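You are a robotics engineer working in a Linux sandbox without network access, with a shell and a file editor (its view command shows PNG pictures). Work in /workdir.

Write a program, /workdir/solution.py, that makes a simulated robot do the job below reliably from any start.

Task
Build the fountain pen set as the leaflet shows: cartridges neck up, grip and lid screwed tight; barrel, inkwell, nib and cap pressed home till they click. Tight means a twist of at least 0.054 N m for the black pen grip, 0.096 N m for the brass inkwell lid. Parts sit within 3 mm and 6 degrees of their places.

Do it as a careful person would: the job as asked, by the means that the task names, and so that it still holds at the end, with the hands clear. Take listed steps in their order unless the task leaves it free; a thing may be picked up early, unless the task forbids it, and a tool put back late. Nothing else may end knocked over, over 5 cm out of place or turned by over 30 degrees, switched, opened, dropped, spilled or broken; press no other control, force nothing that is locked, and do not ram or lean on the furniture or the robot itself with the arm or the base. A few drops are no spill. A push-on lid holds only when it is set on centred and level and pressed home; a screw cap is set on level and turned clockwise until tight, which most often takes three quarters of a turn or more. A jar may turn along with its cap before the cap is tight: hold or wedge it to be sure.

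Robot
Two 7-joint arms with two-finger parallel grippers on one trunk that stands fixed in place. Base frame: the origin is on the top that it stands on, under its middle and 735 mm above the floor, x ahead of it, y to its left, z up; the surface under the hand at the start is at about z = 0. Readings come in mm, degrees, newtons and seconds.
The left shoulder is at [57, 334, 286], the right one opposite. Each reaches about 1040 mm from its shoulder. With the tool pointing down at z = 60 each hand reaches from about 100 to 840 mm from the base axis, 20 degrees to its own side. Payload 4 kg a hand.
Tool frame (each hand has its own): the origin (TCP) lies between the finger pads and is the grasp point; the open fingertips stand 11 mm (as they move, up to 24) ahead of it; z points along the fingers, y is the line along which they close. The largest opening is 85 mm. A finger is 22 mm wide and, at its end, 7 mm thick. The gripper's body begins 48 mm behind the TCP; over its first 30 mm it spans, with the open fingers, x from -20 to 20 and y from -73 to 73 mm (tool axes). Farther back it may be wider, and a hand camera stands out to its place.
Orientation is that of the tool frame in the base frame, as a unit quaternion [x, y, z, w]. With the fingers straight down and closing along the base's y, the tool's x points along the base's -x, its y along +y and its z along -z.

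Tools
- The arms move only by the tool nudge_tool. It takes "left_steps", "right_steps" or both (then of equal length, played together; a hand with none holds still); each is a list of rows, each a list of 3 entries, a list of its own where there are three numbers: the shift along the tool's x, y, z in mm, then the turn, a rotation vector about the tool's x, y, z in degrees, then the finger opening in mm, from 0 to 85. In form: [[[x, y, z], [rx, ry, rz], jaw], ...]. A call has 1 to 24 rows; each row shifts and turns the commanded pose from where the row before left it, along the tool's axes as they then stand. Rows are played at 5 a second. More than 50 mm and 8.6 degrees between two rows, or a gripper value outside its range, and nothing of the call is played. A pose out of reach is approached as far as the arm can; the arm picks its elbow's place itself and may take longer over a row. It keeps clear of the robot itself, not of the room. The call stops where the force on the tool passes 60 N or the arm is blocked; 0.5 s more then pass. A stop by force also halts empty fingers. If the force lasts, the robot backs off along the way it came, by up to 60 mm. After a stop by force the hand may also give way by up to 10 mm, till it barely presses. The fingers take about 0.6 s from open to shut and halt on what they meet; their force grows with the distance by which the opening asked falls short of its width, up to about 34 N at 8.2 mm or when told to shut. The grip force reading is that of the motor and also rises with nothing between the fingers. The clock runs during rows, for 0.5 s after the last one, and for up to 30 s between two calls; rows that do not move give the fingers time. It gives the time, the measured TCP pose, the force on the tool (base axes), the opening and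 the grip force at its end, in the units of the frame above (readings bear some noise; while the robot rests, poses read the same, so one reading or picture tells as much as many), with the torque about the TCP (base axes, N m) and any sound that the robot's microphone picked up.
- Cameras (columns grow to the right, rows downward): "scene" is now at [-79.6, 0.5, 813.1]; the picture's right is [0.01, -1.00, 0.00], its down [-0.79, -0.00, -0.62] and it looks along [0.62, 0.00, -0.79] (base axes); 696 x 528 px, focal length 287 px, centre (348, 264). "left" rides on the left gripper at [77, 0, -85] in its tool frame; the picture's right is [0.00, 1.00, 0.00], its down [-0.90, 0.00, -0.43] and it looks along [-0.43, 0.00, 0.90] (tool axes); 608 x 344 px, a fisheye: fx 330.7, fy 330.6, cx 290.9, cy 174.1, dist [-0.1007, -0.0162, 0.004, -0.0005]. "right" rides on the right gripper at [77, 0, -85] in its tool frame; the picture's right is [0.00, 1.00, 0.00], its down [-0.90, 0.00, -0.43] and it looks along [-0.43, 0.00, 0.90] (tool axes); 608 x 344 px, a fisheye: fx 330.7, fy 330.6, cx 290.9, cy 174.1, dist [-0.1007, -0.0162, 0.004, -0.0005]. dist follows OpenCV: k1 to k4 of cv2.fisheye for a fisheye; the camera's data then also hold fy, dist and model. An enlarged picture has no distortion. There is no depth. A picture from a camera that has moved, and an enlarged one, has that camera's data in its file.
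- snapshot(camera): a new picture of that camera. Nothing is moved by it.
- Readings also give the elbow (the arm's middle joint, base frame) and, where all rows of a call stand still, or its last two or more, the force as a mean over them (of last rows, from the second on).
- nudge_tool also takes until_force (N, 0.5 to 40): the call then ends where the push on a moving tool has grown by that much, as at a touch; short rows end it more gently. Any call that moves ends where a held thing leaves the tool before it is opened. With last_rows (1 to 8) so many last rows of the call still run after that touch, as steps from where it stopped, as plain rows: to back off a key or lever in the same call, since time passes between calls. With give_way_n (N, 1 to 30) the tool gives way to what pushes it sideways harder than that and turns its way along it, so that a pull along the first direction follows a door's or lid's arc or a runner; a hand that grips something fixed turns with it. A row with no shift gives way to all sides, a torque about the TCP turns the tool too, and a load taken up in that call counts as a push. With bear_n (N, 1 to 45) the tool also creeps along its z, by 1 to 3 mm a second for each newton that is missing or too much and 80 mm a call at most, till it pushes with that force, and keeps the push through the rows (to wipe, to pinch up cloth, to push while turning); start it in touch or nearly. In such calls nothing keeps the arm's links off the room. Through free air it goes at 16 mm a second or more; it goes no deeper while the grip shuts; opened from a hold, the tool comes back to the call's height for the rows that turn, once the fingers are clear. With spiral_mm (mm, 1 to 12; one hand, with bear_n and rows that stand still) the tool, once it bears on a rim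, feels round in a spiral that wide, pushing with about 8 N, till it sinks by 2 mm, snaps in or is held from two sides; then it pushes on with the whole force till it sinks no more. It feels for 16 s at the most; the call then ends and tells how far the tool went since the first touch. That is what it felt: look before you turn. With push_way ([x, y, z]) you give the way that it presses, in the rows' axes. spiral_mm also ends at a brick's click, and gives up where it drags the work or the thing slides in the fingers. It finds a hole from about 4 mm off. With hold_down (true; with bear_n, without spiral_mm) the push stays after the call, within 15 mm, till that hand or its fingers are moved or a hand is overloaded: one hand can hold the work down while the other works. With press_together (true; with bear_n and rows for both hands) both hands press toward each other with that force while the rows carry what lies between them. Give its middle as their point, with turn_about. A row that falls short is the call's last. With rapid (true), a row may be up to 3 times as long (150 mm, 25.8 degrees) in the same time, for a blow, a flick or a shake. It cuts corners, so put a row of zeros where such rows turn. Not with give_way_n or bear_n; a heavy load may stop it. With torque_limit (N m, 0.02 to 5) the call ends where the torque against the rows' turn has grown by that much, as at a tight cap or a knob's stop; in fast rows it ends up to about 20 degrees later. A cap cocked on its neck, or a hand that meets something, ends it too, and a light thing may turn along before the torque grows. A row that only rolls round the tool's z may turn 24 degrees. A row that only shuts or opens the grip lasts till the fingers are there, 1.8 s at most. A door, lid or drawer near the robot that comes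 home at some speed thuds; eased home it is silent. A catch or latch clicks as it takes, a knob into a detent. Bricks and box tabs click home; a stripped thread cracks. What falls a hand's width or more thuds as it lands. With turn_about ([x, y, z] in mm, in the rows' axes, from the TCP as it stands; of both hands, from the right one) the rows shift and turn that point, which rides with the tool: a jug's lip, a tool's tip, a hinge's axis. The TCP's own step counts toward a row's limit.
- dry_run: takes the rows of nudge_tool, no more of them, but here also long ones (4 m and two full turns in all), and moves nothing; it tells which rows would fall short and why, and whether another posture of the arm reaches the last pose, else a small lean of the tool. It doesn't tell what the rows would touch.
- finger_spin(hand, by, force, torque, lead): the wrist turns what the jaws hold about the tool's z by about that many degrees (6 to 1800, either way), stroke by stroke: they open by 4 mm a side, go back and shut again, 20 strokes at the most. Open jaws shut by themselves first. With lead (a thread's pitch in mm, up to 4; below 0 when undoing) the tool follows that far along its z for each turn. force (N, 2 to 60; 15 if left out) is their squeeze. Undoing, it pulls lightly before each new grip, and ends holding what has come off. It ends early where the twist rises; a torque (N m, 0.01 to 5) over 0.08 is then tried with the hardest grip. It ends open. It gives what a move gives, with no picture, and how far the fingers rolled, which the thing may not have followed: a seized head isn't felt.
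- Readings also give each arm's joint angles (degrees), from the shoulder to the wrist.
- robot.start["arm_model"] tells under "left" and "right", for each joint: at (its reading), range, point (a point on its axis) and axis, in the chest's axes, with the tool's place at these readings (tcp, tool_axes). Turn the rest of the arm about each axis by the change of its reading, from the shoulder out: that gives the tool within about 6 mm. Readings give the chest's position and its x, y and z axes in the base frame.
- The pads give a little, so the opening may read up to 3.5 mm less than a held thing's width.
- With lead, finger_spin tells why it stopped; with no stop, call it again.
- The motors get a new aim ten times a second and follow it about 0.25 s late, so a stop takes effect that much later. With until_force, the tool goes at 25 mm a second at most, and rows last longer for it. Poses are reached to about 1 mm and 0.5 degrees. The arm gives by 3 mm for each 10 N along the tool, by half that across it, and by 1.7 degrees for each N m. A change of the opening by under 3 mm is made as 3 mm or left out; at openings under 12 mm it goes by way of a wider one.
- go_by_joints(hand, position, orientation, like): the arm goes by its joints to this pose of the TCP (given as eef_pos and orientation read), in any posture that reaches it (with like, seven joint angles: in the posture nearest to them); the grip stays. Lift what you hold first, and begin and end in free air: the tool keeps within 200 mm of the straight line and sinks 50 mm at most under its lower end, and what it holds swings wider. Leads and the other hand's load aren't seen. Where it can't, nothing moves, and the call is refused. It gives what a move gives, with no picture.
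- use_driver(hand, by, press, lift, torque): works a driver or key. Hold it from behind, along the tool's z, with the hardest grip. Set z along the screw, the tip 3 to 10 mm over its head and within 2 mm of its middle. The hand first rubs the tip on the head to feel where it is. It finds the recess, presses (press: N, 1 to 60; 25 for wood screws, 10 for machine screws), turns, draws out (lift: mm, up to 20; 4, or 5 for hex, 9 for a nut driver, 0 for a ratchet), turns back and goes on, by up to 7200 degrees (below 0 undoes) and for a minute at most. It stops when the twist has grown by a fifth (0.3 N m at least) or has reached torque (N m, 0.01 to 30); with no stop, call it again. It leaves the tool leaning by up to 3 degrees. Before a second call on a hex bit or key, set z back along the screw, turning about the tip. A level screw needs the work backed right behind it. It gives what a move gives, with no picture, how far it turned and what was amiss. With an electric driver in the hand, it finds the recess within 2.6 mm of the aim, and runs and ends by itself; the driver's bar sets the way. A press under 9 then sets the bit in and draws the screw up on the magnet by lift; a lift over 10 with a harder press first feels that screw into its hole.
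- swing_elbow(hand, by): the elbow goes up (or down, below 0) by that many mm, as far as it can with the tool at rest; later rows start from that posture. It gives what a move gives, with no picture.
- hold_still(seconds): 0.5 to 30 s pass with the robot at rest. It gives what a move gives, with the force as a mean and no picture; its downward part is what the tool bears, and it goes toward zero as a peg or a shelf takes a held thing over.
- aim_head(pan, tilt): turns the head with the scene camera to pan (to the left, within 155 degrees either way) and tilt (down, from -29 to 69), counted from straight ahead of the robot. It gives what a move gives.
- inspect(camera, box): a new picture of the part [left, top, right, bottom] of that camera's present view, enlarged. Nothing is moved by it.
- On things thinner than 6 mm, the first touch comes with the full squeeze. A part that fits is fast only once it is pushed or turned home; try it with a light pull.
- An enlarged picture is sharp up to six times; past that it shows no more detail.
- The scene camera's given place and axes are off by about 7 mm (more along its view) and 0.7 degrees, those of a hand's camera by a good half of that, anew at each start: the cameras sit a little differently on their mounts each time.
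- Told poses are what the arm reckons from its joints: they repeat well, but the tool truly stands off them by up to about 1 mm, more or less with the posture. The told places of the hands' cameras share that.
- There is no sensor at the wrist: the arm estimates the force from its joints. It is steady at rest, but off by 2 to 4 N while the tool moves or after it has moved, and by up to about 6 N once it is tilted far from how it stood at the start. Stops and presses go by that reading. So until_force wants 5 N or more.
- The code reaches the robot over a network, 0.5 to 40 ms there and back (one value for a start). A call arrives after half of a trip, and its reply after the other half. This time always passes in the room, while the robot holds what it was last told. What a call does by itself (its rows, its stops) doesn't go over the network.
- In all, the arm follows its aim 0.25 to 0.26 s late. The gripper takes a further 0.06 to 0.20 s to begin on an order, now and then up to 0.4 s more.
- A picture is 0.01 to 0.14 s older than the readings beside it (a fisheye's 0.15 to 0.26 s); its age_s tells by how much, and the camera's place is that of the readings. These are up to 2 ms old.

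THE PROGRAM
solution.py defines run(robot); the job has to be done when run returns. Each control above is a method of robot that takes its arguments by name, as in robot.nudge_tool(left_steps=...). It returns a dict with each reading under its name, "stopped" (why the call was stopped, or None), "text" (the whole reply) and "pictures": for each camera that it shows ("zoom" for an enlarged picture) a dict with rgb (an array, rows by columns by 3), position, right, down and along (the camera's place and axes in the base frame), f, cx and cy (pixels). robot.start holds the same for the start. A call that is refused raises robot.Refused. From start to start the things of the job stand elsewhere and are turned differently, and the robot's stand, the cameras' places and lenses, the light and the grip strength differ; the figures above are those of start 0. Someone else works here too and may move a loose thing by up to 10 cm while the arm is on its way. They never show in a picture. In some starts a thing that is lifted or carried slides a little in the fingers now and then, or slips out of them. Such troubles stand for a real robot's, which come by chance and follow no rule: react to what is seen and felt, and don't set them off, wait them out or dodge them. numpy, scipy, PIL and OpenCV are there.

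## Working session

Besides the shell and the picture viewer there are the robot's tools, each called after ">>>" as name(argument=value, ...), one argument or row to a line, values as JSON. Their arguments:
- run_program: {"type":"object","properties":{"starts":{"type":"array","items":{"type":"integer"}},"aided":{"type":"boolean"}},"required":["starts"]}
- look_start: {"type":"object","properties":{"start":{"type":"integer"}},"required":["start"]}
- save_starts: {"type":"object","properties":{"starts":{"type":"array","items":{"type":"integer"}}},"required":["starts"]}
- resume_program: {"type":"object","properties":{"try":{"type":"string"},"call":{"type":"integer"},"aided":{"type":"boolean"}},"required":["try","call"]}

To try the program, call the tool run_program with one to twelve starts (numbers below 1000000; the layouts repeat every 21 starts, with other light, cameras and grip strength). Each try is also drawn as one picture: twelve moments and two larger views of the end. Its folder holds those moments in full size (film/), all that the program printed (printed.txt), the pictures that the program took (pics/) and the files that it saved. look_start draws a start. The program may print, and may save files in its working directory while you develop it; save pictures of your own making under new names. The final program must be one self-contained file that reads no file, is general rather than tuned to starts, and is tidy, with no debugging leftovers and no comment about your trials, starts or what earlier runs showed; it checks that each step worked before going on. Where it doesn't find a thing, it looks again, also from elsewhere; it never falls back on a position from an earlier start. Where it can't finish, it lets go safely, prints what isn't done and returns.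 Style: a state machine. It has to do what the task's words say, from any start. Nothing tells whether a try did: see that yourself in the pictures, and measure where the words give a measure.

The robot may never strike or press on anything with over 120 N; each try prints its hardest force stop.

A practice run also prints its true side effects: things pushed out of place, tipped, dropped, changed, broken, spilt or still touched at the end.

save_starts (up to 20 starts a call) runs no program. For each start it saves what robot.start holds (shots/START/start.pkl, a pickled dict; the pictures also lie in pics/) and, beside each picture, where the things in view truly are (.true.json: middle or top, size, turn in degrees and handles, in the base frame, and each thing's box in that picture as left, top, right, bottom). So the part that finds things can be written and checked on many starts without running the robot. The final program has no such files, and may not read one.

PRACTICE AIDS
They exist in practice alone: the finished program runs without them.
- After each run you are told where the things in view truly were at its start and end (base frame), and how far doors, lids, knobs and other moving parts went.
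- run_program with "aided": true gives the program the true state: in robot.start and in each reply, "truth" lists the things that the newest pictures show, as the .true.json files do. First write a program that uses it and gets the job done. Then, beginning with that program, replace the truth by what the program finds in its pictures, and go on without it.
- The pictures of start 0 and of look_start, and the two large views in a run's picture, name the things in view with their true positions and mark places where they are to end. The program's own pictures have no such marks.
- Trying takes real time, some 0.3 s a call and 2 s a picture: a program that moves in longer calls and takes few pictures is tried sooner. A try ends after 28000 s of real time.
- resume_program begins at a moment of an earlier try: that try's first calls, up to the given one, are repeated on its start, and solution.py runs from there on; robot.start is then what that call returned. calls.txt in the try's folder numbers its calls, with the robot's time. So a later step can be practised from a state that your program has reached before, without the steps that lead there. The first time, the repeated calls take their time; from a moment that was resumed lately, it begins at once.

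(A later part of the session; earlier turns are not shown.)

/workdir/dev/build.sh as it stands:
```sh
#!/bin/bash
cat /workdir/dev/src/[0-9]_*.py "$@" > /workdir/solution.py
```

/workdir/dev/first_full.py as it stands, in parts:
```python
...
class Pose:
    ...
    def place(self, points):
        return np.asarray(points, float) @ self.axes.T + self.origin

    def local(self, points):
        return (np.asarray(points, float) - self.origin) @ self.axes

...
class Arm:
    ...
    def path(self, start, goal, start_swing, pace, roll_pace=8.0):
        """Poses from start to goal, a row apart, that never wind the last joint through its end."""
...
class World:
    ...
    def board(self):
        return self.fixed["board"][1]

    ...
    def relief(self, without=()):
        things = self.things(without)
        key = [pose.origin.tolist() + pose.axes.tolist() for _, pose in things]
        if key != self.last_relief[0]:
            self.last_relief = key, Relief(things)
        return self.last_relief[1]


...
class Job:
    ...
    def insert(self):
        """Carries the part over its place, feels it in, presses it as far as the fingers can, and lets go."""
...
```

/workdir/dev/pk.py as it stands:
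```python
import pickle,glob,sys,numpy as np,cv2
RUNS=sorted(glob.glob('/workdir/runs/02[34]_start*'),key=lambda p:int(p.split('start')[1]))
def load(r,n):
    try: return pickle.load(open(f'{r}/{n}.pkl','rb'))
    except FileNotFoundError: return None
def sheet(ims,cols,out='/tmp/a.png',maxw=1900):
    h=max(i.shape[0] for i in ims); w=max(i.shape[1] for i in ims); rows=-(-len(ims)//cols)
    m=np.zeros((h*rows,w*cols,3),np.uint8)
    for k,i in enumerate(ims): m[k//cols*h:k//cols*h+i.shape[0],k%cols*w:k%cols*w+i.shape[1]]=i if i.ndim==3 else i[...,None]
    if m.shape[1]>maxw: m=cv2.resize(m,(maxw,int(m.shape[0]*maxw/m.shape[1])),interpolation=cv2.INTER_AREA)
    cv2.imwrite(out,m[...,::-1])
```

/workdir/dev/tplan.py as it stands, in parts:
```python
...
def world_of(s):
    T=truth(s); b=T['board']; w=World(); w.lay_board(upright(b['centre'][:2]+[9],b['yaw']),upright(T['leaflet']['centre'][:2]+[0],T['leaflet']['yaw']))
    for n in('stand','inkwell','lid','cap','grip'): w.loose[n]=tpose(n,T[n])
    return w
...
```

```bash
cd /workdir && cat dev/src/3_*.py dev/dbg.py dev/rp.py dev/lg.sh dev/tplan.py
```

```text
# ------------------------------------------------------------------ vision

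# A material's logarithmic brightness, redness and blueness, against the board's.
TONES = {
    "cream": ((-0.5, 0.5), (-0.06, 0.02), (-0.03, 0.12)),
    "wood": ((-0.8, 0.2), (0.12, 0.21), (-0.38, -0.18)),
    "peach": ((-1.0, 0.3), (0.24, 0.45), (-0.32, -0.05)),
    "brass": ((-1.5, 0.6), (0.05, 0.38), (-1.6, -0.45)),
    "blue": ((-1.8, 0.0), (-0.6, 0.2), (0.25, 1.3)),
    "green": ((-1.4, 0.3), (-0.45, -0.09), (-0.1, 0.12)),
    "black": ((-3.5, -1.0), (-0.08, 0.18), (-0.25, 0.15)),
    "hole": ((-4.0, -0.9), (-2.0, 2.0), (-2.0, 2.0)),
    "pale": ((-0.5, 0.4), (-0.1, 0.02), (0.09, 0.25)),
}
TONE_SLACK = vec(0.3, 0.04, 0.08)
EDGE_WEIGHTS = vec(1.0, 3.0, 1.5)
UNSURE = 0.4  # the score of a thing that is hidden
SEEN = 0.5    # the least score of a thing that shows
NO_SHIFT = np.zeros((1, 3))


def tones_of(rgb):
    red, green, blue = np.moveaxis(np.log(rgb.astype(np.float32) + 6), -1, 0)
    return np.stack([green, red - green, blue - green], -1)


def sample(image, pixels):
    flat = pixels.reshape(-1, pixels.shape[-2], 2).astype(np.float32)
    return cv2.remap(image, flat, None, cv2.INTER_LINEAR).reshape(pixels.shape[:-1] + image.shape[2:])


def thinned(rows, count):
    return rows[np.linspace(0, len(rows) - 1, min(count, len(rows))).astype(int)]


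class Picture:
    """An enlarged picture, with its camera's pose and what hides things from it."""

    def __init__(self, shot, camera, board_tone=(0, 0, 0), screens=()):
        self.camera, self.screens = camera, list(screens)
        self.focal, self.centre = shot["f"], vec(shot["cx"], shot["cy"]) - 0.5
        self.size = vec(*shot["rgb"].shape[1::-1])
        self.tones = cv2.GaussianBlur(tones_of(shot["rgb"]), (0, 0), 0.8) - np.float32(board_tone)
        self.maps = {}

    def project(self, points):
        seen = self.camera.local(points)
        return self.centre + self.focal * seen[..., :2] / np.maximum(seen[..., 2:], 1)

    def lift(self, pixel, height):
        """The point at a given height that shows at a pixel."""
        ray = self.camera.axes @ np.r_[(pixel - self.centre) / self.focal, 1]
        return self.camera.origin + ray * (height - self.camera.origin[2]) / ray[2]

    def scale(self, point):
        """Pixels for each mm."""
        return self.focal / self.camera.local(point)[2]

    def inset(self, point):
        """How far inside the picture's border a point shows, in pixels."""
        pixel = self.project(point)
        return min(*pixel, *(self.size - pixel))

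    def screened(self, things, point, radius):
        """The same picture, with those of the things as screens that may hide something near a point."""
        picture = copy.copy(self)
        picture.screens = list(self.screens)
        for shape, pose in things:
            pixels = (self.project(pose.place(shape.corners)) - self.project(point)) / self.scale(point)
            if shape is not BOARD and np.all(pixels.min(0) < radius) and np.all(pixels.max(0) > -radius):
                picture.screens.append((shape, pose))
        return picture

    def shows(self, points):
        pixels = self.project(points)
        shown = ((pixels > 2) & (pixels < self.size - 3)).all(-1)
        for shape, pose in self.screens:
            shown &= ~shape.hides(pose.local(points), pose.local(self.camera.origin))
        return shown

    def likeness(self, material):
        """From 0 to 1 for each pixel: how well its colour goes with a material."""
        if material not in self.maps:
            low, high = np.float32(TONES[material]).T
            beyond = np.maximum(np.maximum(low - self.tones, self.tones - high), 0) / np.float32(TONE_SLACK)
            self.maps[material] = np.exp(-(beyond ** 2).sum(-1))
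        return self.maps[material]

    def patches(self, material, things, near):
        """The area and middle pixel of each patch of a material where no known thing shows in that colour."""
        scale = self.scale(near)
        mask = (cv2.GaussianBlur(self.likeness(material), (0, 0), scale) > 0.5).astype(np.uint8)
        for shape, pose in [*self.screens, *things]:
            for solid in shape.solids:
                if solid.material in (material, "hole") or shape is LEAFLET:
                    hull = cv2.convexHull(np.clip(self.project(pose.place(solid.corners)), -9999, 9999).astype(np.int32))
                    cv2.fillConvexPoly(mask, hull, 0)
                    cv2.polylines(mask, [hull], True, 0, round(5 * scale) + 1)
        _, _, stats, middles = cv2.connectedComponentsWithStats(mask)
        return [(area, middle) for area, middle in zip(stats[1:, cv2.CC_STAT_AREA] / scale ** 2, middles[1:]) if area > 15]

    def tone_at(self, points):
        return np.median(sample(self.tones, self.project(points[self.shows(points)])), 0)

    def lines(self, blur):
        """For each pixel, the doubled angle of the edge there as a vector up to 1 long."""
        blur = round(max(blur, 0.8), 1)
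        if blur not in self.maps:
            soft = cv2.GaussianBlur(self.tones * np.float32(EDGE_WEIGHTS), (0, 0), blur)
            down, right = (blur * slope for slope in np.gradient(soft, axis=(0, 1)))
            power = (right ** 2 + down ** 2).sum(-1, keepdims=True) + 0.06 ** 2
            self.maps[blur] = np.stack([(right ** 2 - down ** 2).sum(-1), 2 * (right * down).sum(-1)], -1) / power
        return self.maps[blur]

    def outline(self, shape, pose):
        """The shape's edge points that show, in its own frame, and the edges' normals in the picture."""
        points, directions = shape.edges(pose.local(self.camera.origin))
        shown = self.shows(pose.place(points))
        points, directions = points[shown], directions[shown]
        along = unit(self.project(pose.place(points + 0.1 * directions)) - self.project(pose.place(points)) + 1e-9)
        return points, along[:, ::-1] * (1, -1)

    def edge_scores(self, shape, pose, shifts=NO_SHIFT, blur=0.5):
        """Up to 1 for each shift of the pose: how well the shape's edges show there."""
        points, normals = (thinned(rows, max(80000 // len(shifts), 150)) for rows in self.outline(shape, pose))
        if len(points) < 10:
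            return np.zeros(len(shifts))
        doubled = np.column_stack([normals[:, 0] ** 2 - normals[:, 1] ** 2, 2 * normals.prod(1)])
        found = sample(self.lines(blur * self.scale(pose.origin)), self.project(pose.place(points) + shifts[:, None]))
        return (found * doubled).sum(-1).mean(1)

    def scores(self, shape, pose, shifts=NO_SHIFT, blur=0.5):
        """Up to 1 for each shift of the pose: how well the shape's edges and colours show there."""
        skin, materials = (thinned(rows, max(160000 // len(shifts), 300)) for rows in (shape.skin, shape.materials))
        facing = ~shape.hides(skin, pose.local(self.camera.origin))
        shown = facing & self.shows(pose.place(skin))
        if shown.sum() < 5:
            return np.zeros(len(shifts))
        colours, weights = [], []
        for material in sorted(set(materials[shown])):
            spots = pose.place(skin[shown & (materials == material)])
            colours.append(sample(self.likeness(material), self.project(spots + shifts[:, None])).mean(1))
            weights.append(np.sqrt(len(spots)))
        both = (self.edge_scores(shape, pose, shifts, blur) + np.average(colours, 0, weights)) / 2
        return UNSURE + min(1.0, 1.4 * shown.sum() / facing.sum()) * (both - UNSURE)

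    def crossings(self, pixels, normals, reach):
        """For each pixel, the offset along its normal to the clearest edge near it, and that edge's weight."""
        steps = np.linspace(-reach - 1, reach + 1, int(4 * reach) + 5)
        rows = sample(self.tones, pixels[:, None] + steps[:, None] * normals[:, None]) * EDGE_WEIGHTS
        slope = np.linalg.norm(rows[:, 2:] - rows[:, :-2], axis=-1)
        steps = steps[1:-1]
        peaks = (slope[:, 1:-1] >= slope[:, :-2]) & (slope[:, 1:-1] > slope[:, 2:])
        merit = peaks * slope[:, 1:-1] / (slope[:, 1:-1] + 0.1) * np.exp(-(steps[1:-1] / reach) ** 2)
        best = merit.argmax(1)
        before, at, after = (slope[np.arange(len(best)), best + k] for k in range(3))
        between = (before - after) / (2 * np.minimum(before - 2 * at + after, -1e-6))
        return steps[best + 1] + np.clip(between, -1, 1) * (steps[1] - steps[0]), merit.max(1)


def line(reach, step, direction):
    return np.arange(-(reach // step), reach // step + 1)[:, None] * step * direction


def disc(reach, step, plane=(X, Y)):
    shifts = (line(reach, step, plane[0])[:, None] + line(reach, step, plane[1])).reshape(-1, 3)
    return shifts[np.linalg.norm(shifts, axis=1) <= reach]


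def search(picture, shape, poses, shifts):
    """The best of the poses, each tried at all the shifts, and its score."""
    blur = 0.6 * np.linalg.norm(np.diff(shifts, axis=0), axis=1).min()
    tried = [(picture.scores(shape, pose, shifts, blur), pose) for pose in poses]
    scores, pose = max(tried, key=lambda entry: entry[0].max())
    return pose.shifted(shifts[scores.argmax()]), scores.max()


def refine(picture, shape, start, give, frame=np.eye(3), reaches=(2.0, 1.2, 0.7, 0.5), about=None):
    """Fits the shape's edges to the picture's.

    `give` tells how far the pose may leave its start: along the frame's three axes, then round them.
    """
    about = start.place(shape.length / 2 * Z) if about is None else about
    scale = picture.scale(about)

    def moved(change):
        return start.turned(frame @ (change[3:] * give[3:]), about).shifted(frame @ (change[:3] * give[:3]))

    def misfit(change):
        gaps = ((picture.project(moved(change).place(points)) - pixels) * normals).sum(1) - offsets
        gaps = gaps / (0.25 * reach)
        return np.r_[np.sign(gaps) * np.sqrt(weights * np.log1p(gaps ** 2) * 60 / len(gaps)), change]

    change = np.zeros(6)
    for reach in np.maximum(np.multiply(reaches, scale), 1.5):
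        points, normals = picture.outline(shape, moved(change))
        if len(points) < 20:
            break
        pixels = picture.project(moved(change).place(points))
        offsets, weights = picture.crossings(pixels, normals, reach)
        change = least_squares(misfit, change, method="lm", max_nfev=60).x
    return moved(change)




# ---- dev only
import pickle, time, base64, traceback
np.set_printoptions(precision=1, suppress=True, linewidth=220)
class G: n = 0; job = None; truth = []; log = None; rec = None; t = 0; live = True; resume = None; stop = None; seen = {}
def L(*a):
    s = '%4d %5.0f ' % (G.n, G.t) + ' '.join(str(x) for x in a)
    if G.log: G.log.write(s + '\n'); G.log.flush()
    else: print(s)
def pp(p): return (p.origin.copy(), p.axes.copy())
def snap(j):
    w, e = j.world, j.eyes
    return dict(fixed={k: pp(v[1]) for k, v in w.fixed.items()}, loose={k: pp(v) for k, v in w.loose.items()}, built={k: pp(v) for k, v in w.built.items()},
        mounts={k: pp(v) for k, v in e.mounts.items()}, tones=dict(e.tones), head=pp(e.head), steps=[s.part for s in j.steps],
        lenses={k: dict(f=v['f'], cx=v['cx'], cy=v['cy'], shape=v['rgb'].shape) for k, v in e.lenses.items()},
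        hold=j.hold and (j.hold.arm.name, j.hold.name, pp(j.hold.part), {k: v for k, v in vars(j.hold).items() if k not in ('arm', 'name', 'part')}), jaws=[a.jaw for a in j.arms],
        plain={k: v for k, v in vars(j).items() if isinstance(v, (bool, int, float))}, n=G.n)
def restore(j, s):
    w, e = j.world, j.eyes
    w.fixed = {k: (LEAFLET if k == 'leaflet' else FIXTURES[k][0], Pose(*v)) for k, v in s['fixed'].items()}
    w.loose = {k: Pose(*v) for k, v in s['loose'].items()}; w.built = {k: Pose(*v) for k, v in s['built'].items()}
    e.mounts = {k: Pose(*v) for k, v in s['mounts'].items()}; e.tones = dict(s['tones']); e.head = Pose(*s['head'])
    e.lenses = {k: dict(v, rgb=np.zeros(v['shape'], np.uint8)) for k, v in s['lenses'].items()}
    j.steps = [x for x in STEPS if x.part in s['steps']]
    for a, v in zip(j.arms, s['jaws']): a.jaw = v
    h = s['hold']; j.hold = h and Hold(j.arms[h[0] == 'right'], h[1], Pose(*h[2]), **h[3])
    vars(j).update(s['plain'])
def terr(name, pose):
    k = name.split()[0]; shape = kind_of(name).shape
    c = [o for o in G.truth if o['name'].split()[-1] == k]
    if not c: return 'no truth'
    m = middle_of(shape, pose); o = min(c, key=lambda o: np.linalg.norm(m - o['centre']))
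    return 'err %s tilt %.0f/%s yaw %.1f/%s' % (m - o['centre'], pose.tilt, o['tilt'], pose.yaw if pose.tilt < 45 else bearing(pose.axes[:, 2]), o['yaw'])
_call = Link.call
def call(s, control, **a):
    r = _call(s, control, **a); G.n += 1; G.t = r.get('time_s', G.t)
    if r.get('truth'): G.truth = r['truth']
    if G.rec:
        q = {k: v for k, v in r.items() if k != 'pictures'}; q['pictures'] = {k: {x: y for x, y in v.items() if x != 'rgb'} for k, v in (r.get('pictures') or {}).items()}
        pickle.dump(('call', G.n, control, a, q), G.rec); G.rec.flush()
    if control not in ('inspect', 'snapshot', 'hold_still', 'aim_head'):
        h = a.get('hand') or ('left' if 'left_steps' in a else 'right')
        L('   .', control[:5], h[0], len(a.get(h + '_steps', [])), {k: v for k, v in a.items() if k not in ('left_steps', 'right_steps', 'hand', 'position', 'orientation', 'like', 'push_way')} or '', np.array(r[h + '_eef_pos']), 'F', np.array(r[h + '_force']), 'w', r[h + '_gripper_width'], (r['stopped'] or '')[:70], [l for l in r['text'].splitlines() if l.startswith('heard')] or '')
    return r
Link.call = call
def enc(a): return ('arm', a.name) if isinstance(a, Arm) else ('step', a.part) if isinstance(a, Step) else ('hold',) if isinstance(a, Hold) else ('pose', pp(a)) if isinstance(a, Pose) else ('plain', a) if isinstance(a, (str, int, float, list, tuple, np.ndarray)) else ('other',)
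def wrapm(cls, name, after=None, mark=False, before=None):
    f = getattr(cls, name)
    def g(s, *a, **k):
        if mark and G.rec: pickle.dump(('mark', G.n, cls.__name__ + '.' + name, [enc(x) for x in a], snap(G.job)), G.rec); G.rec.flush()
        if before: before(s, *a)
        t = time.process_time(); r = f(s, *a, **k)
        if after: after(r, time.process_time() - t, s, *a)
        return r
    setattr(cls, name, g)
def entering(name):
    def f(s):
        L('==', name.upper(), s.steps[0].part if s.steps else '')
        if G.stop and G.stop(s, name): raise SystemExit
    return f
for _s in State:
    if _s is not State.DONE: wrapm(Job, _s.name.lower(), mark=True, before=entering(_s.name.lower()))
def dplan(p): return 'none' if p.arm is None else '%s at %s swing %.0f lean %.0f cost %.1f open %.0f%s' % (p.arm.name, p.tool.origin, p.arm.swing(p.tool), np.linalg.norm(heading_and_lean(p.tool)[1]), p.cost, p.opening, ' ASIDE' * p.aside)
wrapm(Job, 'aim', mark=True)
for _m in ('find_board', 'survey', 'scan', 'sight'): wrapm(Eyes, _m, mark=True, after=lambda r, t, s, *a, _m=_m: t > 3 and L('  ', _m, 'cpu %.0f' % t))
wrapm(Eyes, 'calibrate', mark=True, after=lambda r, t, s, arm, rack: L('  calibrate', arm.name, (MOUNT.inverse() @ s.mounts[arm.name]).origin, rotvec_of(MOUNT.axes.T @ s.mounts[arm.name].axes), 'rack off', r - s.world.fixed[rack][1].origin, 'cpu %.0f' % t))
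wrapm(Eyes, 'keep', after=lambda r, t, s, name, fit: L('  keep', name, '%.2f' % fit.score, fit.pose.origin, terr(name, fit.pose)))
def _ih(s, picture, hold, *a): G.was = hold.part
wrapm(Eyes, 'in_hand', before=_ih, after=lambda r, t, s, pic, hold, *a: L('  in_hand', hold.name, '%.2f' % pic.scores(kind_of(hold.name).shape, r)[0], 'moved', hold.part.origin - G.was.origin, rotvec_of(hold.part.axes @ G.was.axes.T), terr(hold.name, r)))
wrapm(Eyes, 'offered', mark=True, before=_ih, after=lambda r, t, s, taker, hold, offer: L('  offered', hold.name, 'moved', hold.part.origin - G.was.origin, rotvec_of(hold.part.axes @ G.was.axes.T), terr(hold.name, offer @ hold.part)))
wrapm(Eyes, 'host', after=lambda r, t, s, pic, step: L('  host off stand', s.world.stand.local(r.place((*step.spot, step.entered))) - (*step.spot, step.entered), rotvec_of(s.world.stand.axes.T @ r.axes)))
wrapm(Eyes, 'seated', mark=True, after=lambda r, t, s, arm, step: L('  seated', step.part, r and 'proud %.1f %s' % (s.world.built[step.part].origin[2] - step.home, terr(step.part, r))))
wrapm(Planner, 'pick', after=lambda r, t, s, *a: L('  plan pick', dplan(r)))
wrapm(Planner, 'passing', after=lambda r, t, s, *a: L('  plan pass', r[0].origin, dplan(r[1])))
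wrapm(Planner, 'strokes', after=lambda r, t, s, *a: L('  plan strokes', r[1], dplan(r[0])))
wrapm(Job, 'feel_in', after=lambda r, t, s, *a: L('  feel_in', r, 'foot %.1f' % s.foot_height()))
wrapm(Job, 'press', after=lambda r, t, s, arm, goal, idle, *a: L('  press', r, 'goal %.1f idle %.1f' % (goal, idle)))
_sb = Setback.__init__
Setback.__init__ = lambda s, *a: (L('!! SETBACK', *a), _sb(s, *a))[1]
def run(robot):
    G.log, G.rec = open('log.txt', 'w'), open('rec.pkl', 'wb')
    robot.start.setdefault('pictures', {})
    pickle.dump(('call', 0, 'start', {}, {k: v for k, v in robot.start.items() if k != 'pictures'}), G.rec)
    G.job = j = Job(robot)
    try:
        if G.resume:
            name, s = pickle.loads(base64.b64decode(G.resume)); restore(j, s); G.n = s['n']
            first = [State[name.upper()]]; o = j.orient; j.orient = lambda: first.pop() if first else o()
        j.run()
    except SystemExit: print('dev stop')
    except Exception: L(traceback.format_exc()); print(traceback.format_exc())
    L('END cpu %.0f' % time.process_time())
"""offline replay helpers"""
from lib import *
import os,json
exec(compile(open('/workdir/dev/dbg.py').read(),'/workdir/dev/dbg.py','exec'))
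class Stop(Exception): pass
def rdir(r): return sorted(glob.glob('/workdir/runs/%s*'%r))[0] if not str(r).startswith('/') else r
def records(r):
    out=[]; f=open(rdir(r)+'/rec.pkl','rb')
    while True:
        try: out.append(pickle.load(f))
        except Exception: return out
class Fake:
    class Refused(Exception): pass
    def __init__(s,r,recs,n):
        s.dir=rdir(r); s.calls={x[1]:x for x in recs if x[0]=='call'}; s.n=n; k=n
        while k not in s.calls or 'left_eef_pos' not in s.calls[k][4]: k=k-1 if k>0 else 0
        s.start=dict(s.calls[k][4],pictures={}); s.shots=[]
        for k in sorted(s.calls):
            if k<=n and s.calls[k][4].get('truth'): G.truth=s.calls[k][4]['truth']
    def __getattr__(s,c):
        def f(**a):
            s.n+=1
            if s.n not in s.calls or s.calls[s.n][2]!=c: raise Stop('%d: wanted %s'%(s.n,c))
            r=dict(s.calls[s.n][4]); r['pictures']={k:dict(v,rgb=cv2.imread('%s/pics/%03d_%s.png'%(s.dir,picno(s.dir,s.calls,s.n),k))[...,::-1].copy()) for k,v in r['pictures'].items()}
            s.shots+=list(r['pictures'].values()); return r
        return f
def picno(d,calls,n):
    nums=sorted({int(os.path.basename(f)[:-4].split('_')[0]) for f in glob.glob(d+'/pics/*.png')}-{0}); have=[k for k in sorted(calls) if k and calls[k][4].get('pictures')]
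    return nums[len(nums)-len(have)+have.index(n)]
def marks(r,name=None): return [x for x in records(r) if x[0]=='mark' and (name is None or x[2].endswith('.'+name))]
def setup(r,m,recs=None):
    fk=Fake(r,recs or records(r),m[1]); G.n=m[1]; G.job=j=Job(fk); restore(j,m[4])
    dec=lambda a:{'arm':lambda:j.arms[a[1]=='right'],'step':lambda:next(s for s in STEPS if s.part==a[1]),'hold':lambda:j.hold,'pose':lambda:Pose(*a[1]),'plain':lambda:a[1],'other':lambda:None}[a[0]]()
    c,n=m[2].split('.'); return j,fk,functools.partial(getattr(j if c=='Job' else j.eyes,n),*map(dec,m[3]))
def replay(r,name,n):
    m=[x for x in marks(r,name) if x[1]>=n][0]; j,fk,f=setup(r,m)
    try: res=f()
    except (Stop,Setback) as e: res=e
    return j,fk,res
def resume(r,name,n,extra=''):
    m=[x for x in marks(r) if x[2]=='Job.'+name and x[1]>=n][0]
    open('/tmp/res.py','w').write('G.resume=%r\n%s\n'%(base64.b64encode(pickle.dumps((name,m[4]))),extra))
    os.system('/workdir/dev/build.sh /workdir/dev/dbg.py /tmp/res.py'); print('resume at call',m[1])
if __name__=='__main__':
    if sys.argv[1]=='resume': resume(sys.argv[2],sys.argv[3],int(sys.argv[4]),*sys.argv[5:])
    else: print(replay(sys.argv[1],sys.argv[2],int(sys.argv[3]))[2])
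#!/bin/bash
# lg.sh RUN FROM TO [q]  (q: hide plain moves)
f=$(ls -d /workdir/runs/$1* | head -1)/log.txt
awk -v a=${2:-0} -v b=${3:-99999} '$1>=a && $1<=b' $f | grep -v 'keep stand\|== SURVEY' | { if [ -n "$4" ]; then grep -v '  \. .* w [0-9.]* *$'; else cat; fi; } | sed 's/stopped in row//; s/(left hand): the//; s/(right hand): the//; s/ \+/ /g; s/until_force/uf/; s/ \. nudge//; s/force on the tool changed.*as mu[a-z]*/TOUCH/' | cut -c1-170
from lib import *
import time
from lay import truth
class FArm(Arm):
    @property
    def tool(s): return s.rest
    width=30
def world_of(s):
    T=truth(s); b=T['board']; w=World(); w.lay_board(upright(b['centre'][:2]+[9],b['yaw']),upright(T['leaflet']['centre'][:2]+[0],T['leaflet']['yaw']))
    for n in('stand','inkwell','lid','cap','grip'): w.loose[n]=tpose(n,T[n])
    return w
def d(p): 
    h,l=heading_and_lean(p.tool); return '%s%.0f/%.0f(%.1f)'%(p.arm.name[0].upper(),p.arm.swing(p.tool),np.linalg.norm(l),p.cost)
def plan_all(w):
    A=[FArm(None,'left'),FArm(None,'right')]; P=Planner(w,A); out=[]
    for st in STEPS:
        try:
            p=P.pick(st); part=w.loose.pop(st.part); h=Hold(p.arm,st.part,p.tool.inverse()@part); o=st.part[:3]+' '+d(p)+('g%.0f'%((p.opening-p.width)/2))
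            if p.aside: q=P.free_spot(h); w.loose[st.part]=q.tool@h.part; p=P.pick(st); part=w.loose.pop(st.part); h=Hold(p.arm,st.part,p.tool.inverse()@part); o+=' ASIDE '+d(p)+'!'*p.aside
            if h.slant>45:
                off,q=P.passing(h,st); o+='>z%.0f '%off.origin[2]+d(q); h=Hold(q.arm,st.part,q.tool.inverse()@off@h.part)
            q=feasible(P.seating(st)(h.arm,h.part),'seat'); o+='>'+d(q); w.built[st.part]=st.seat(st.let_go)
            if st.turns: q,half=P.strokes(st); o+=' s%.0f'%half+d(q)
            elif st.part!='nib': feasible(cheapest(P.at_part(st.part,kind_of(st.part).shape.length,0.,gap=0)),'push')
            if st.part=='grip': feasible(cheapest(P.at_part('barrel',57.,15.,kind_of('barrel').headings,(0,))),'square')
        except Setback as e: o='**%s**'%e; w.loose.pop(st.part,None)
        w.built[st.part]=st.seat(st.home); out.append(o)
    return out
if __name__=='__main__':
  for s in map(int,sys.argv[1:]) if len(sys.argv)>1 else range(20):
    t0=time.time()
    try: w=world_of(s)
    except KeyError as e: print(s,'no',e); continue
    print(s,' | '.join(plan_all(w)),'%.0fs'%(time.time()-t0),flush=True)
```

```bash
cd /workdir && grep -ho "\['heard.*" runs/*/log.txt | sort | uniq -c | sort -rn | head -20; cd dev && time python tplan.py 14 16 19 2>&1 | cut -c1-700; cat lay.py lib.py | head -80
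```

```text
     10 ['heard: snap']
      5 ['heard: pop']
      1 ['heard: thud']
14 bar L43/0(1.1)g8>L-13/0(0.7) | car L68/0(1.0)g8>L17/0(0.5) | gri R-79/0(1.4)g8>z130 L-2/47(2.6)>L17/0(0.5) s75L2/0(2.1) | nib L77/0(2.1)g8>L-88/0(1.1) | cap R25/0(2.5)g8>z200 L-135/43(11.3)>L144/15(3.7) | ink L47/8(2.3)g8>L-34/8(1.1) | lid R-59/8(3.4)g8>R-91/8(1.4) s15L-38/0(7.2) | car L70/0(1.1)g8>L12/0(0.5) | car L-4/8(2.3)g8>L-8/8(1.1) 3s
16 bar L34/0(1.1)g8>L4/0(0.7) | car L69/0(1.0)g8>L49/0(0.5) | gri R-37/8(1.7)g8>z130 L-6/51(2.6)>L49/0(0.5) s75L4/0(2.2) | nib L64/0(1.7)g8>L-71/0(0.9) | **no hand gets into place to take over the cap** | ink L33/8(2.2)g8>L-19/8(1.1) | lid R-14/0(1.1)g8>R-3/0(0.7) s15L-22/0(7.1) | car R-46/0(1.4)g8>R2/0(0.7) | car L72/0(1.3)g8>L-35/0(0.8) 4s
19 bar R-55/0(1.2)g8>R-61/0(0.7) | car L68/0(1.1)g8>L33/0(0.5) | **no hand gets into place to pick up the grip** | nib L20/0(1.0)g8>L48/0(0.6) | cap R-16/8(2.1)g8>z130 L-125/49(5.1)>L3/0(0.7) | ink R10/8(2.3)g8>R24/8(1.1) | lid R-15/0(1.1)g8>R-4/0(0.7) s15R26/0(7.1) | car L70/0(1.3)g8>L-7/0(0.7) | car L72/0(1.5)g8>L-76/0(0.9) 3s
import json,numpy as np
def truth(s):
    T={}
    for c in('scene','left','right'):
        try: t=json.load(open(f'/workdir/shots/{s}/pics/000_{c}.true.json'))['things']
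        except Exception: continue
        for o in t:
            k=o['name'].split()[-1]
            if k=='cartridge':
                T.setdefault(k,[]); 
                if all(o['centre']!=q['centre'] for q in T[k]): T[k].append(o)
            else: T[k]=o
    return T
if __name__=='__main__':
  L=np.array([57,334]);R=np.array([57,-334])
  for s in range(20):
    T=truth(s); st=T['stand']; c=np.array(st['centre'][:2]); a=np.radians(st['yaw']); u=np.array([np.cos(a),np.sin(a)])
    f=lambda p:'%3d/%3d'%(np.linalg.norm(p-L),np.linalg.norm(p-R))
    g=lambda k:f(np.array(T[k]['centre'][:2])) if k in T else '   -   '
    print('%2d'%s,'stand',c,'%4d'%st['yaw'],f(c),'hold',f(c+58*u),'pock',f(c-58*u),'grip',g('grip'),'cap',g('cap'),'ink',g('inkwell'),'lid',g('lid'),'bar',g('barrel'),'leaf x',T['leaflet']['centre'][0])
import glob,sys
sys.path.insert(0,'/workdir/dev')
from pk import *
for _f in sorted(glob.glob('/workdir/dev/src/[0-9]_*.py')): exec(compile(open(_f).read(),_f,'exec'))
np.set_printoptions(precision=2,suppress=True,linewidth=220)
_a=np.radians(25.5); MNT=Pose((76.9,-.1,-84.45),np.array([[0,1,0],[-np.cos(_a),0,-np.sin(_a)],[-np.sin(_a),0,np.cos(_a)]]).T)
def told(d): return Pose(d['position'],Rotation.from_matrix(np.column_stack([d['right'],d['down'],d['along']])).as_matrix())
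def draw(d,pic,items,size=None,col=(0,255,0)):
    k=2; im=cv2.resize(d['rgb'],None,fx=k,fy=k,interpolation=cv2.INTER_CUBIC); P=[]
    for sh,po in items:
        pts,_=pic.outline(sh,po); u=(pic.project(po.place(pts))+.5)*k-.5; P.append(u)
        for a in u: cv2.circle(im,(int(round(a[0]*8)),int(round(a[1]*8))),10,col,-1,cv2.LINE_AA,3)
    if size and len(np.vstack(P)):
        P=np.vstack(P); c=(P.min(0)+P.max(0))/2; h=(P.max(0)-P.min(0)).max()*.6+10
        M=np.array([[1,0,h-c[0]],[0,1,h-c[1]]])*size/(2*h); im=cv2.warpAffine(cv2.GaussianBlur(im,(0,0),max(.1,h/size*.7)),M,(size,size),flags=cv2.INTER_LINEAR)
    return im
def tpose(name,o):
    c=np.array(o['centre'],float); z0=o['foot_top_z'][0]
    if name=='grip' and o['tilt']>45:
        p=lying(c,o['yaw']); p=p.turned(np.cross(Z,level(o['yaw']))*(o['tilt']-90)); return Pose(c-17.5*p.axes[:,2],p.axes)
    if name=='cap' and o['tilt']>45:
        p=lying(c,o['yaw']-90); p=Pose(c,np.column_stack([level(o['yaw']),np.cross(p.axes[:,2],level(o['yaw'])),p.axes[:,2]])); return Pose(c-27*p.axes[:,2]-p.axes[:,0],p.axes)
    return upright([c[0],c[1],z0],o['yaw'])
def bundle(make,p0,sp,pics,poses,give,reaches=(2,1.2,.8,.6,.5,.5),frames=None,verbose=True):
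    """make(p)->shape whose solids' corners are linear in p; edge points are tied to the solids by finite differences"""
    p=np.array(p0,float); sp=np.array(sp,float); poses=list(poses); starts=list(poses); ch=np.zeros((len(pics),6))
    for reach in reaches:
        sh=make(p); alts=[make(p+1e-3*e) for e in np.eye(len(p))]
        H=np.diag(1/sp**2); b=-(p-p0)/sp**2; keep=[]; allr=[]
        for k,pic in enumerate(pics):
            fr=np.eye(3) if frames is None else frames[k]; ab=starts[k].place(sh.length/2*Z)
            mv=lambda c: starts[k].turned(fr@(c[3:]*give[3:]),ab).shifted(fr@(c[:3]*give[:3]))
            po=mv(ch[k]); eye=po.local(pic.camera.origin); pts,n=pic.outline(sh,po)
            if len(pts)<20: keep.append(None); continue
            u=pic.project(po.place(pts)); R=max(1.5,reach*pic.scale(ab)); off,w=pic.crossings(u,n,R); w=w/(1+(off/(.25*R))**2)/(.25*R)**2*60/len(pts); allr+=list(np.abs(off)/pic.scale(ab))
            Jp=np.zeros((len(pts),len(p)))
            for j,a in enumerate(alts):
                if isinstance(sh,Wire): q=a.points[[np.argmin(np.linalg.norm(sh.points-x,axis=1)) for x in pts]]; dq=q-pts
                else:
                    dq=np.zeros_like(pts); best=np.full(len(pts),1e9)
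                    for s0,s1 in zip(sh.solids,a.solids):
                        A0=np.vstack([s0.foot,s0.top,s0.foot]); B0=np.vstack([np.roll(s0.foot,-1,0),np.roll(s0.top,-1,0),s0.top]); A1=np.vstack([s1.foot,s1.top,s1.foot]); B1=np.vstack([np.roll(s1.foot,-1,0),np.roll(s1.top,-1,0),s1.top])
                        key=(k,id(s0))
                        if key not in _c:
                            t=np.clip(((pts[:,None]-A0)*(B0-A0)).sum(-1)/((B0-A0)**2).sum(-1),0,1); dd=np.linalg.norm(A0+t[...,None]*(B0-A0)-pts[:,None],axis=-1); i=dd.argmin(1); _c[key]=(i,t[np.arange(len(i)),i][:,None],dd.min(1))
                        i,t,dd=_c[key]; m=dd<best-1e-9; best[m]=dd[m]; dq[m]=((A1-A0)[i]*(1-t)+(B1-B0)[i]*t)[m]
                Jp[:,j]=((pic.project(po.place(pts+dq))-u)*n).sum(1)/1e-3
            _c.clear()
            Jc=np.column_stack([((pic.project(mv(ch[k]+1e-3*e).place(pts))-u)*n).sum(1)/1e-3 for e in np.eye(6)])
            Hc=Jc.T@(w[:,None]*Jc)+np.eye(6); bc=Jc.T@(w*off)-ch[k]; Hx=Jp.T@(w[:,None]*Jc); S=Hx@np.linalg.inv(Hc)
            H+=Jp.T@(w[:,None]*Jp)-S@Hx.T; b+=Jp.T@(w*off)-S@bc; keep.append((Hc,bc,Hx,mv))
        dp=np.linalg.solve(H,b); p=p+dp
        for k,e in enumerate(keep):
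            if e: ch[k]+=np.linalg.solve(e[0],e[1]-e[2].T@dp); fr=np.eye(3) if frames is None else frames[k]; poses[k]=starts[k].turned(fr@(ch[k][3:]*give[3:]),starts[k].place(sh.length/2*Z)).shifted(fr@(ch[k][:3]*give[:3]))
    if verbose: print(p,'\n +-',np.sqrt(np.diag(np.linalg.inv(H))),'med res %.3f'%np.median(allr))
    return p,poses
_c={}
real	0m10.299s
user	0m10.328s
sys	0m0.159s
```

```bash
cd /workdir/dev && cat > /tmp/t19.py <<'E'
import sys; sys.path.insert(0,'/workdir/dev')
from tplan import *
ims=[]
for s in (19,4,5,7,8,9,10,12,18,14):
    w=world_of(s); r=w.relief()
    g=w.loose['grip']; 
    im=np.clip(r.heights*4,0,255).astype(np.uint8)[110:390,170:630]
    ims.append(cv2.putText(cv2.applyColorMap(im[::-1,::-1].copy(),cv2.COLORMAP_TURBO),str(s),(5,20),0,.7,(255,255,255),2))
    if s==19: print(w.board.local(g.origin),w.board.local(g.place(35*Z)))
cv2.imwrite('/tmp/a.png',np.vstack([np.hstack(ims[i:i+3]) for i in (0,3,6)]))
E
python /tmp/t19.py
```

```text
[-196.33   42.51    8.22] [-164.95   27.2     5.78]
```

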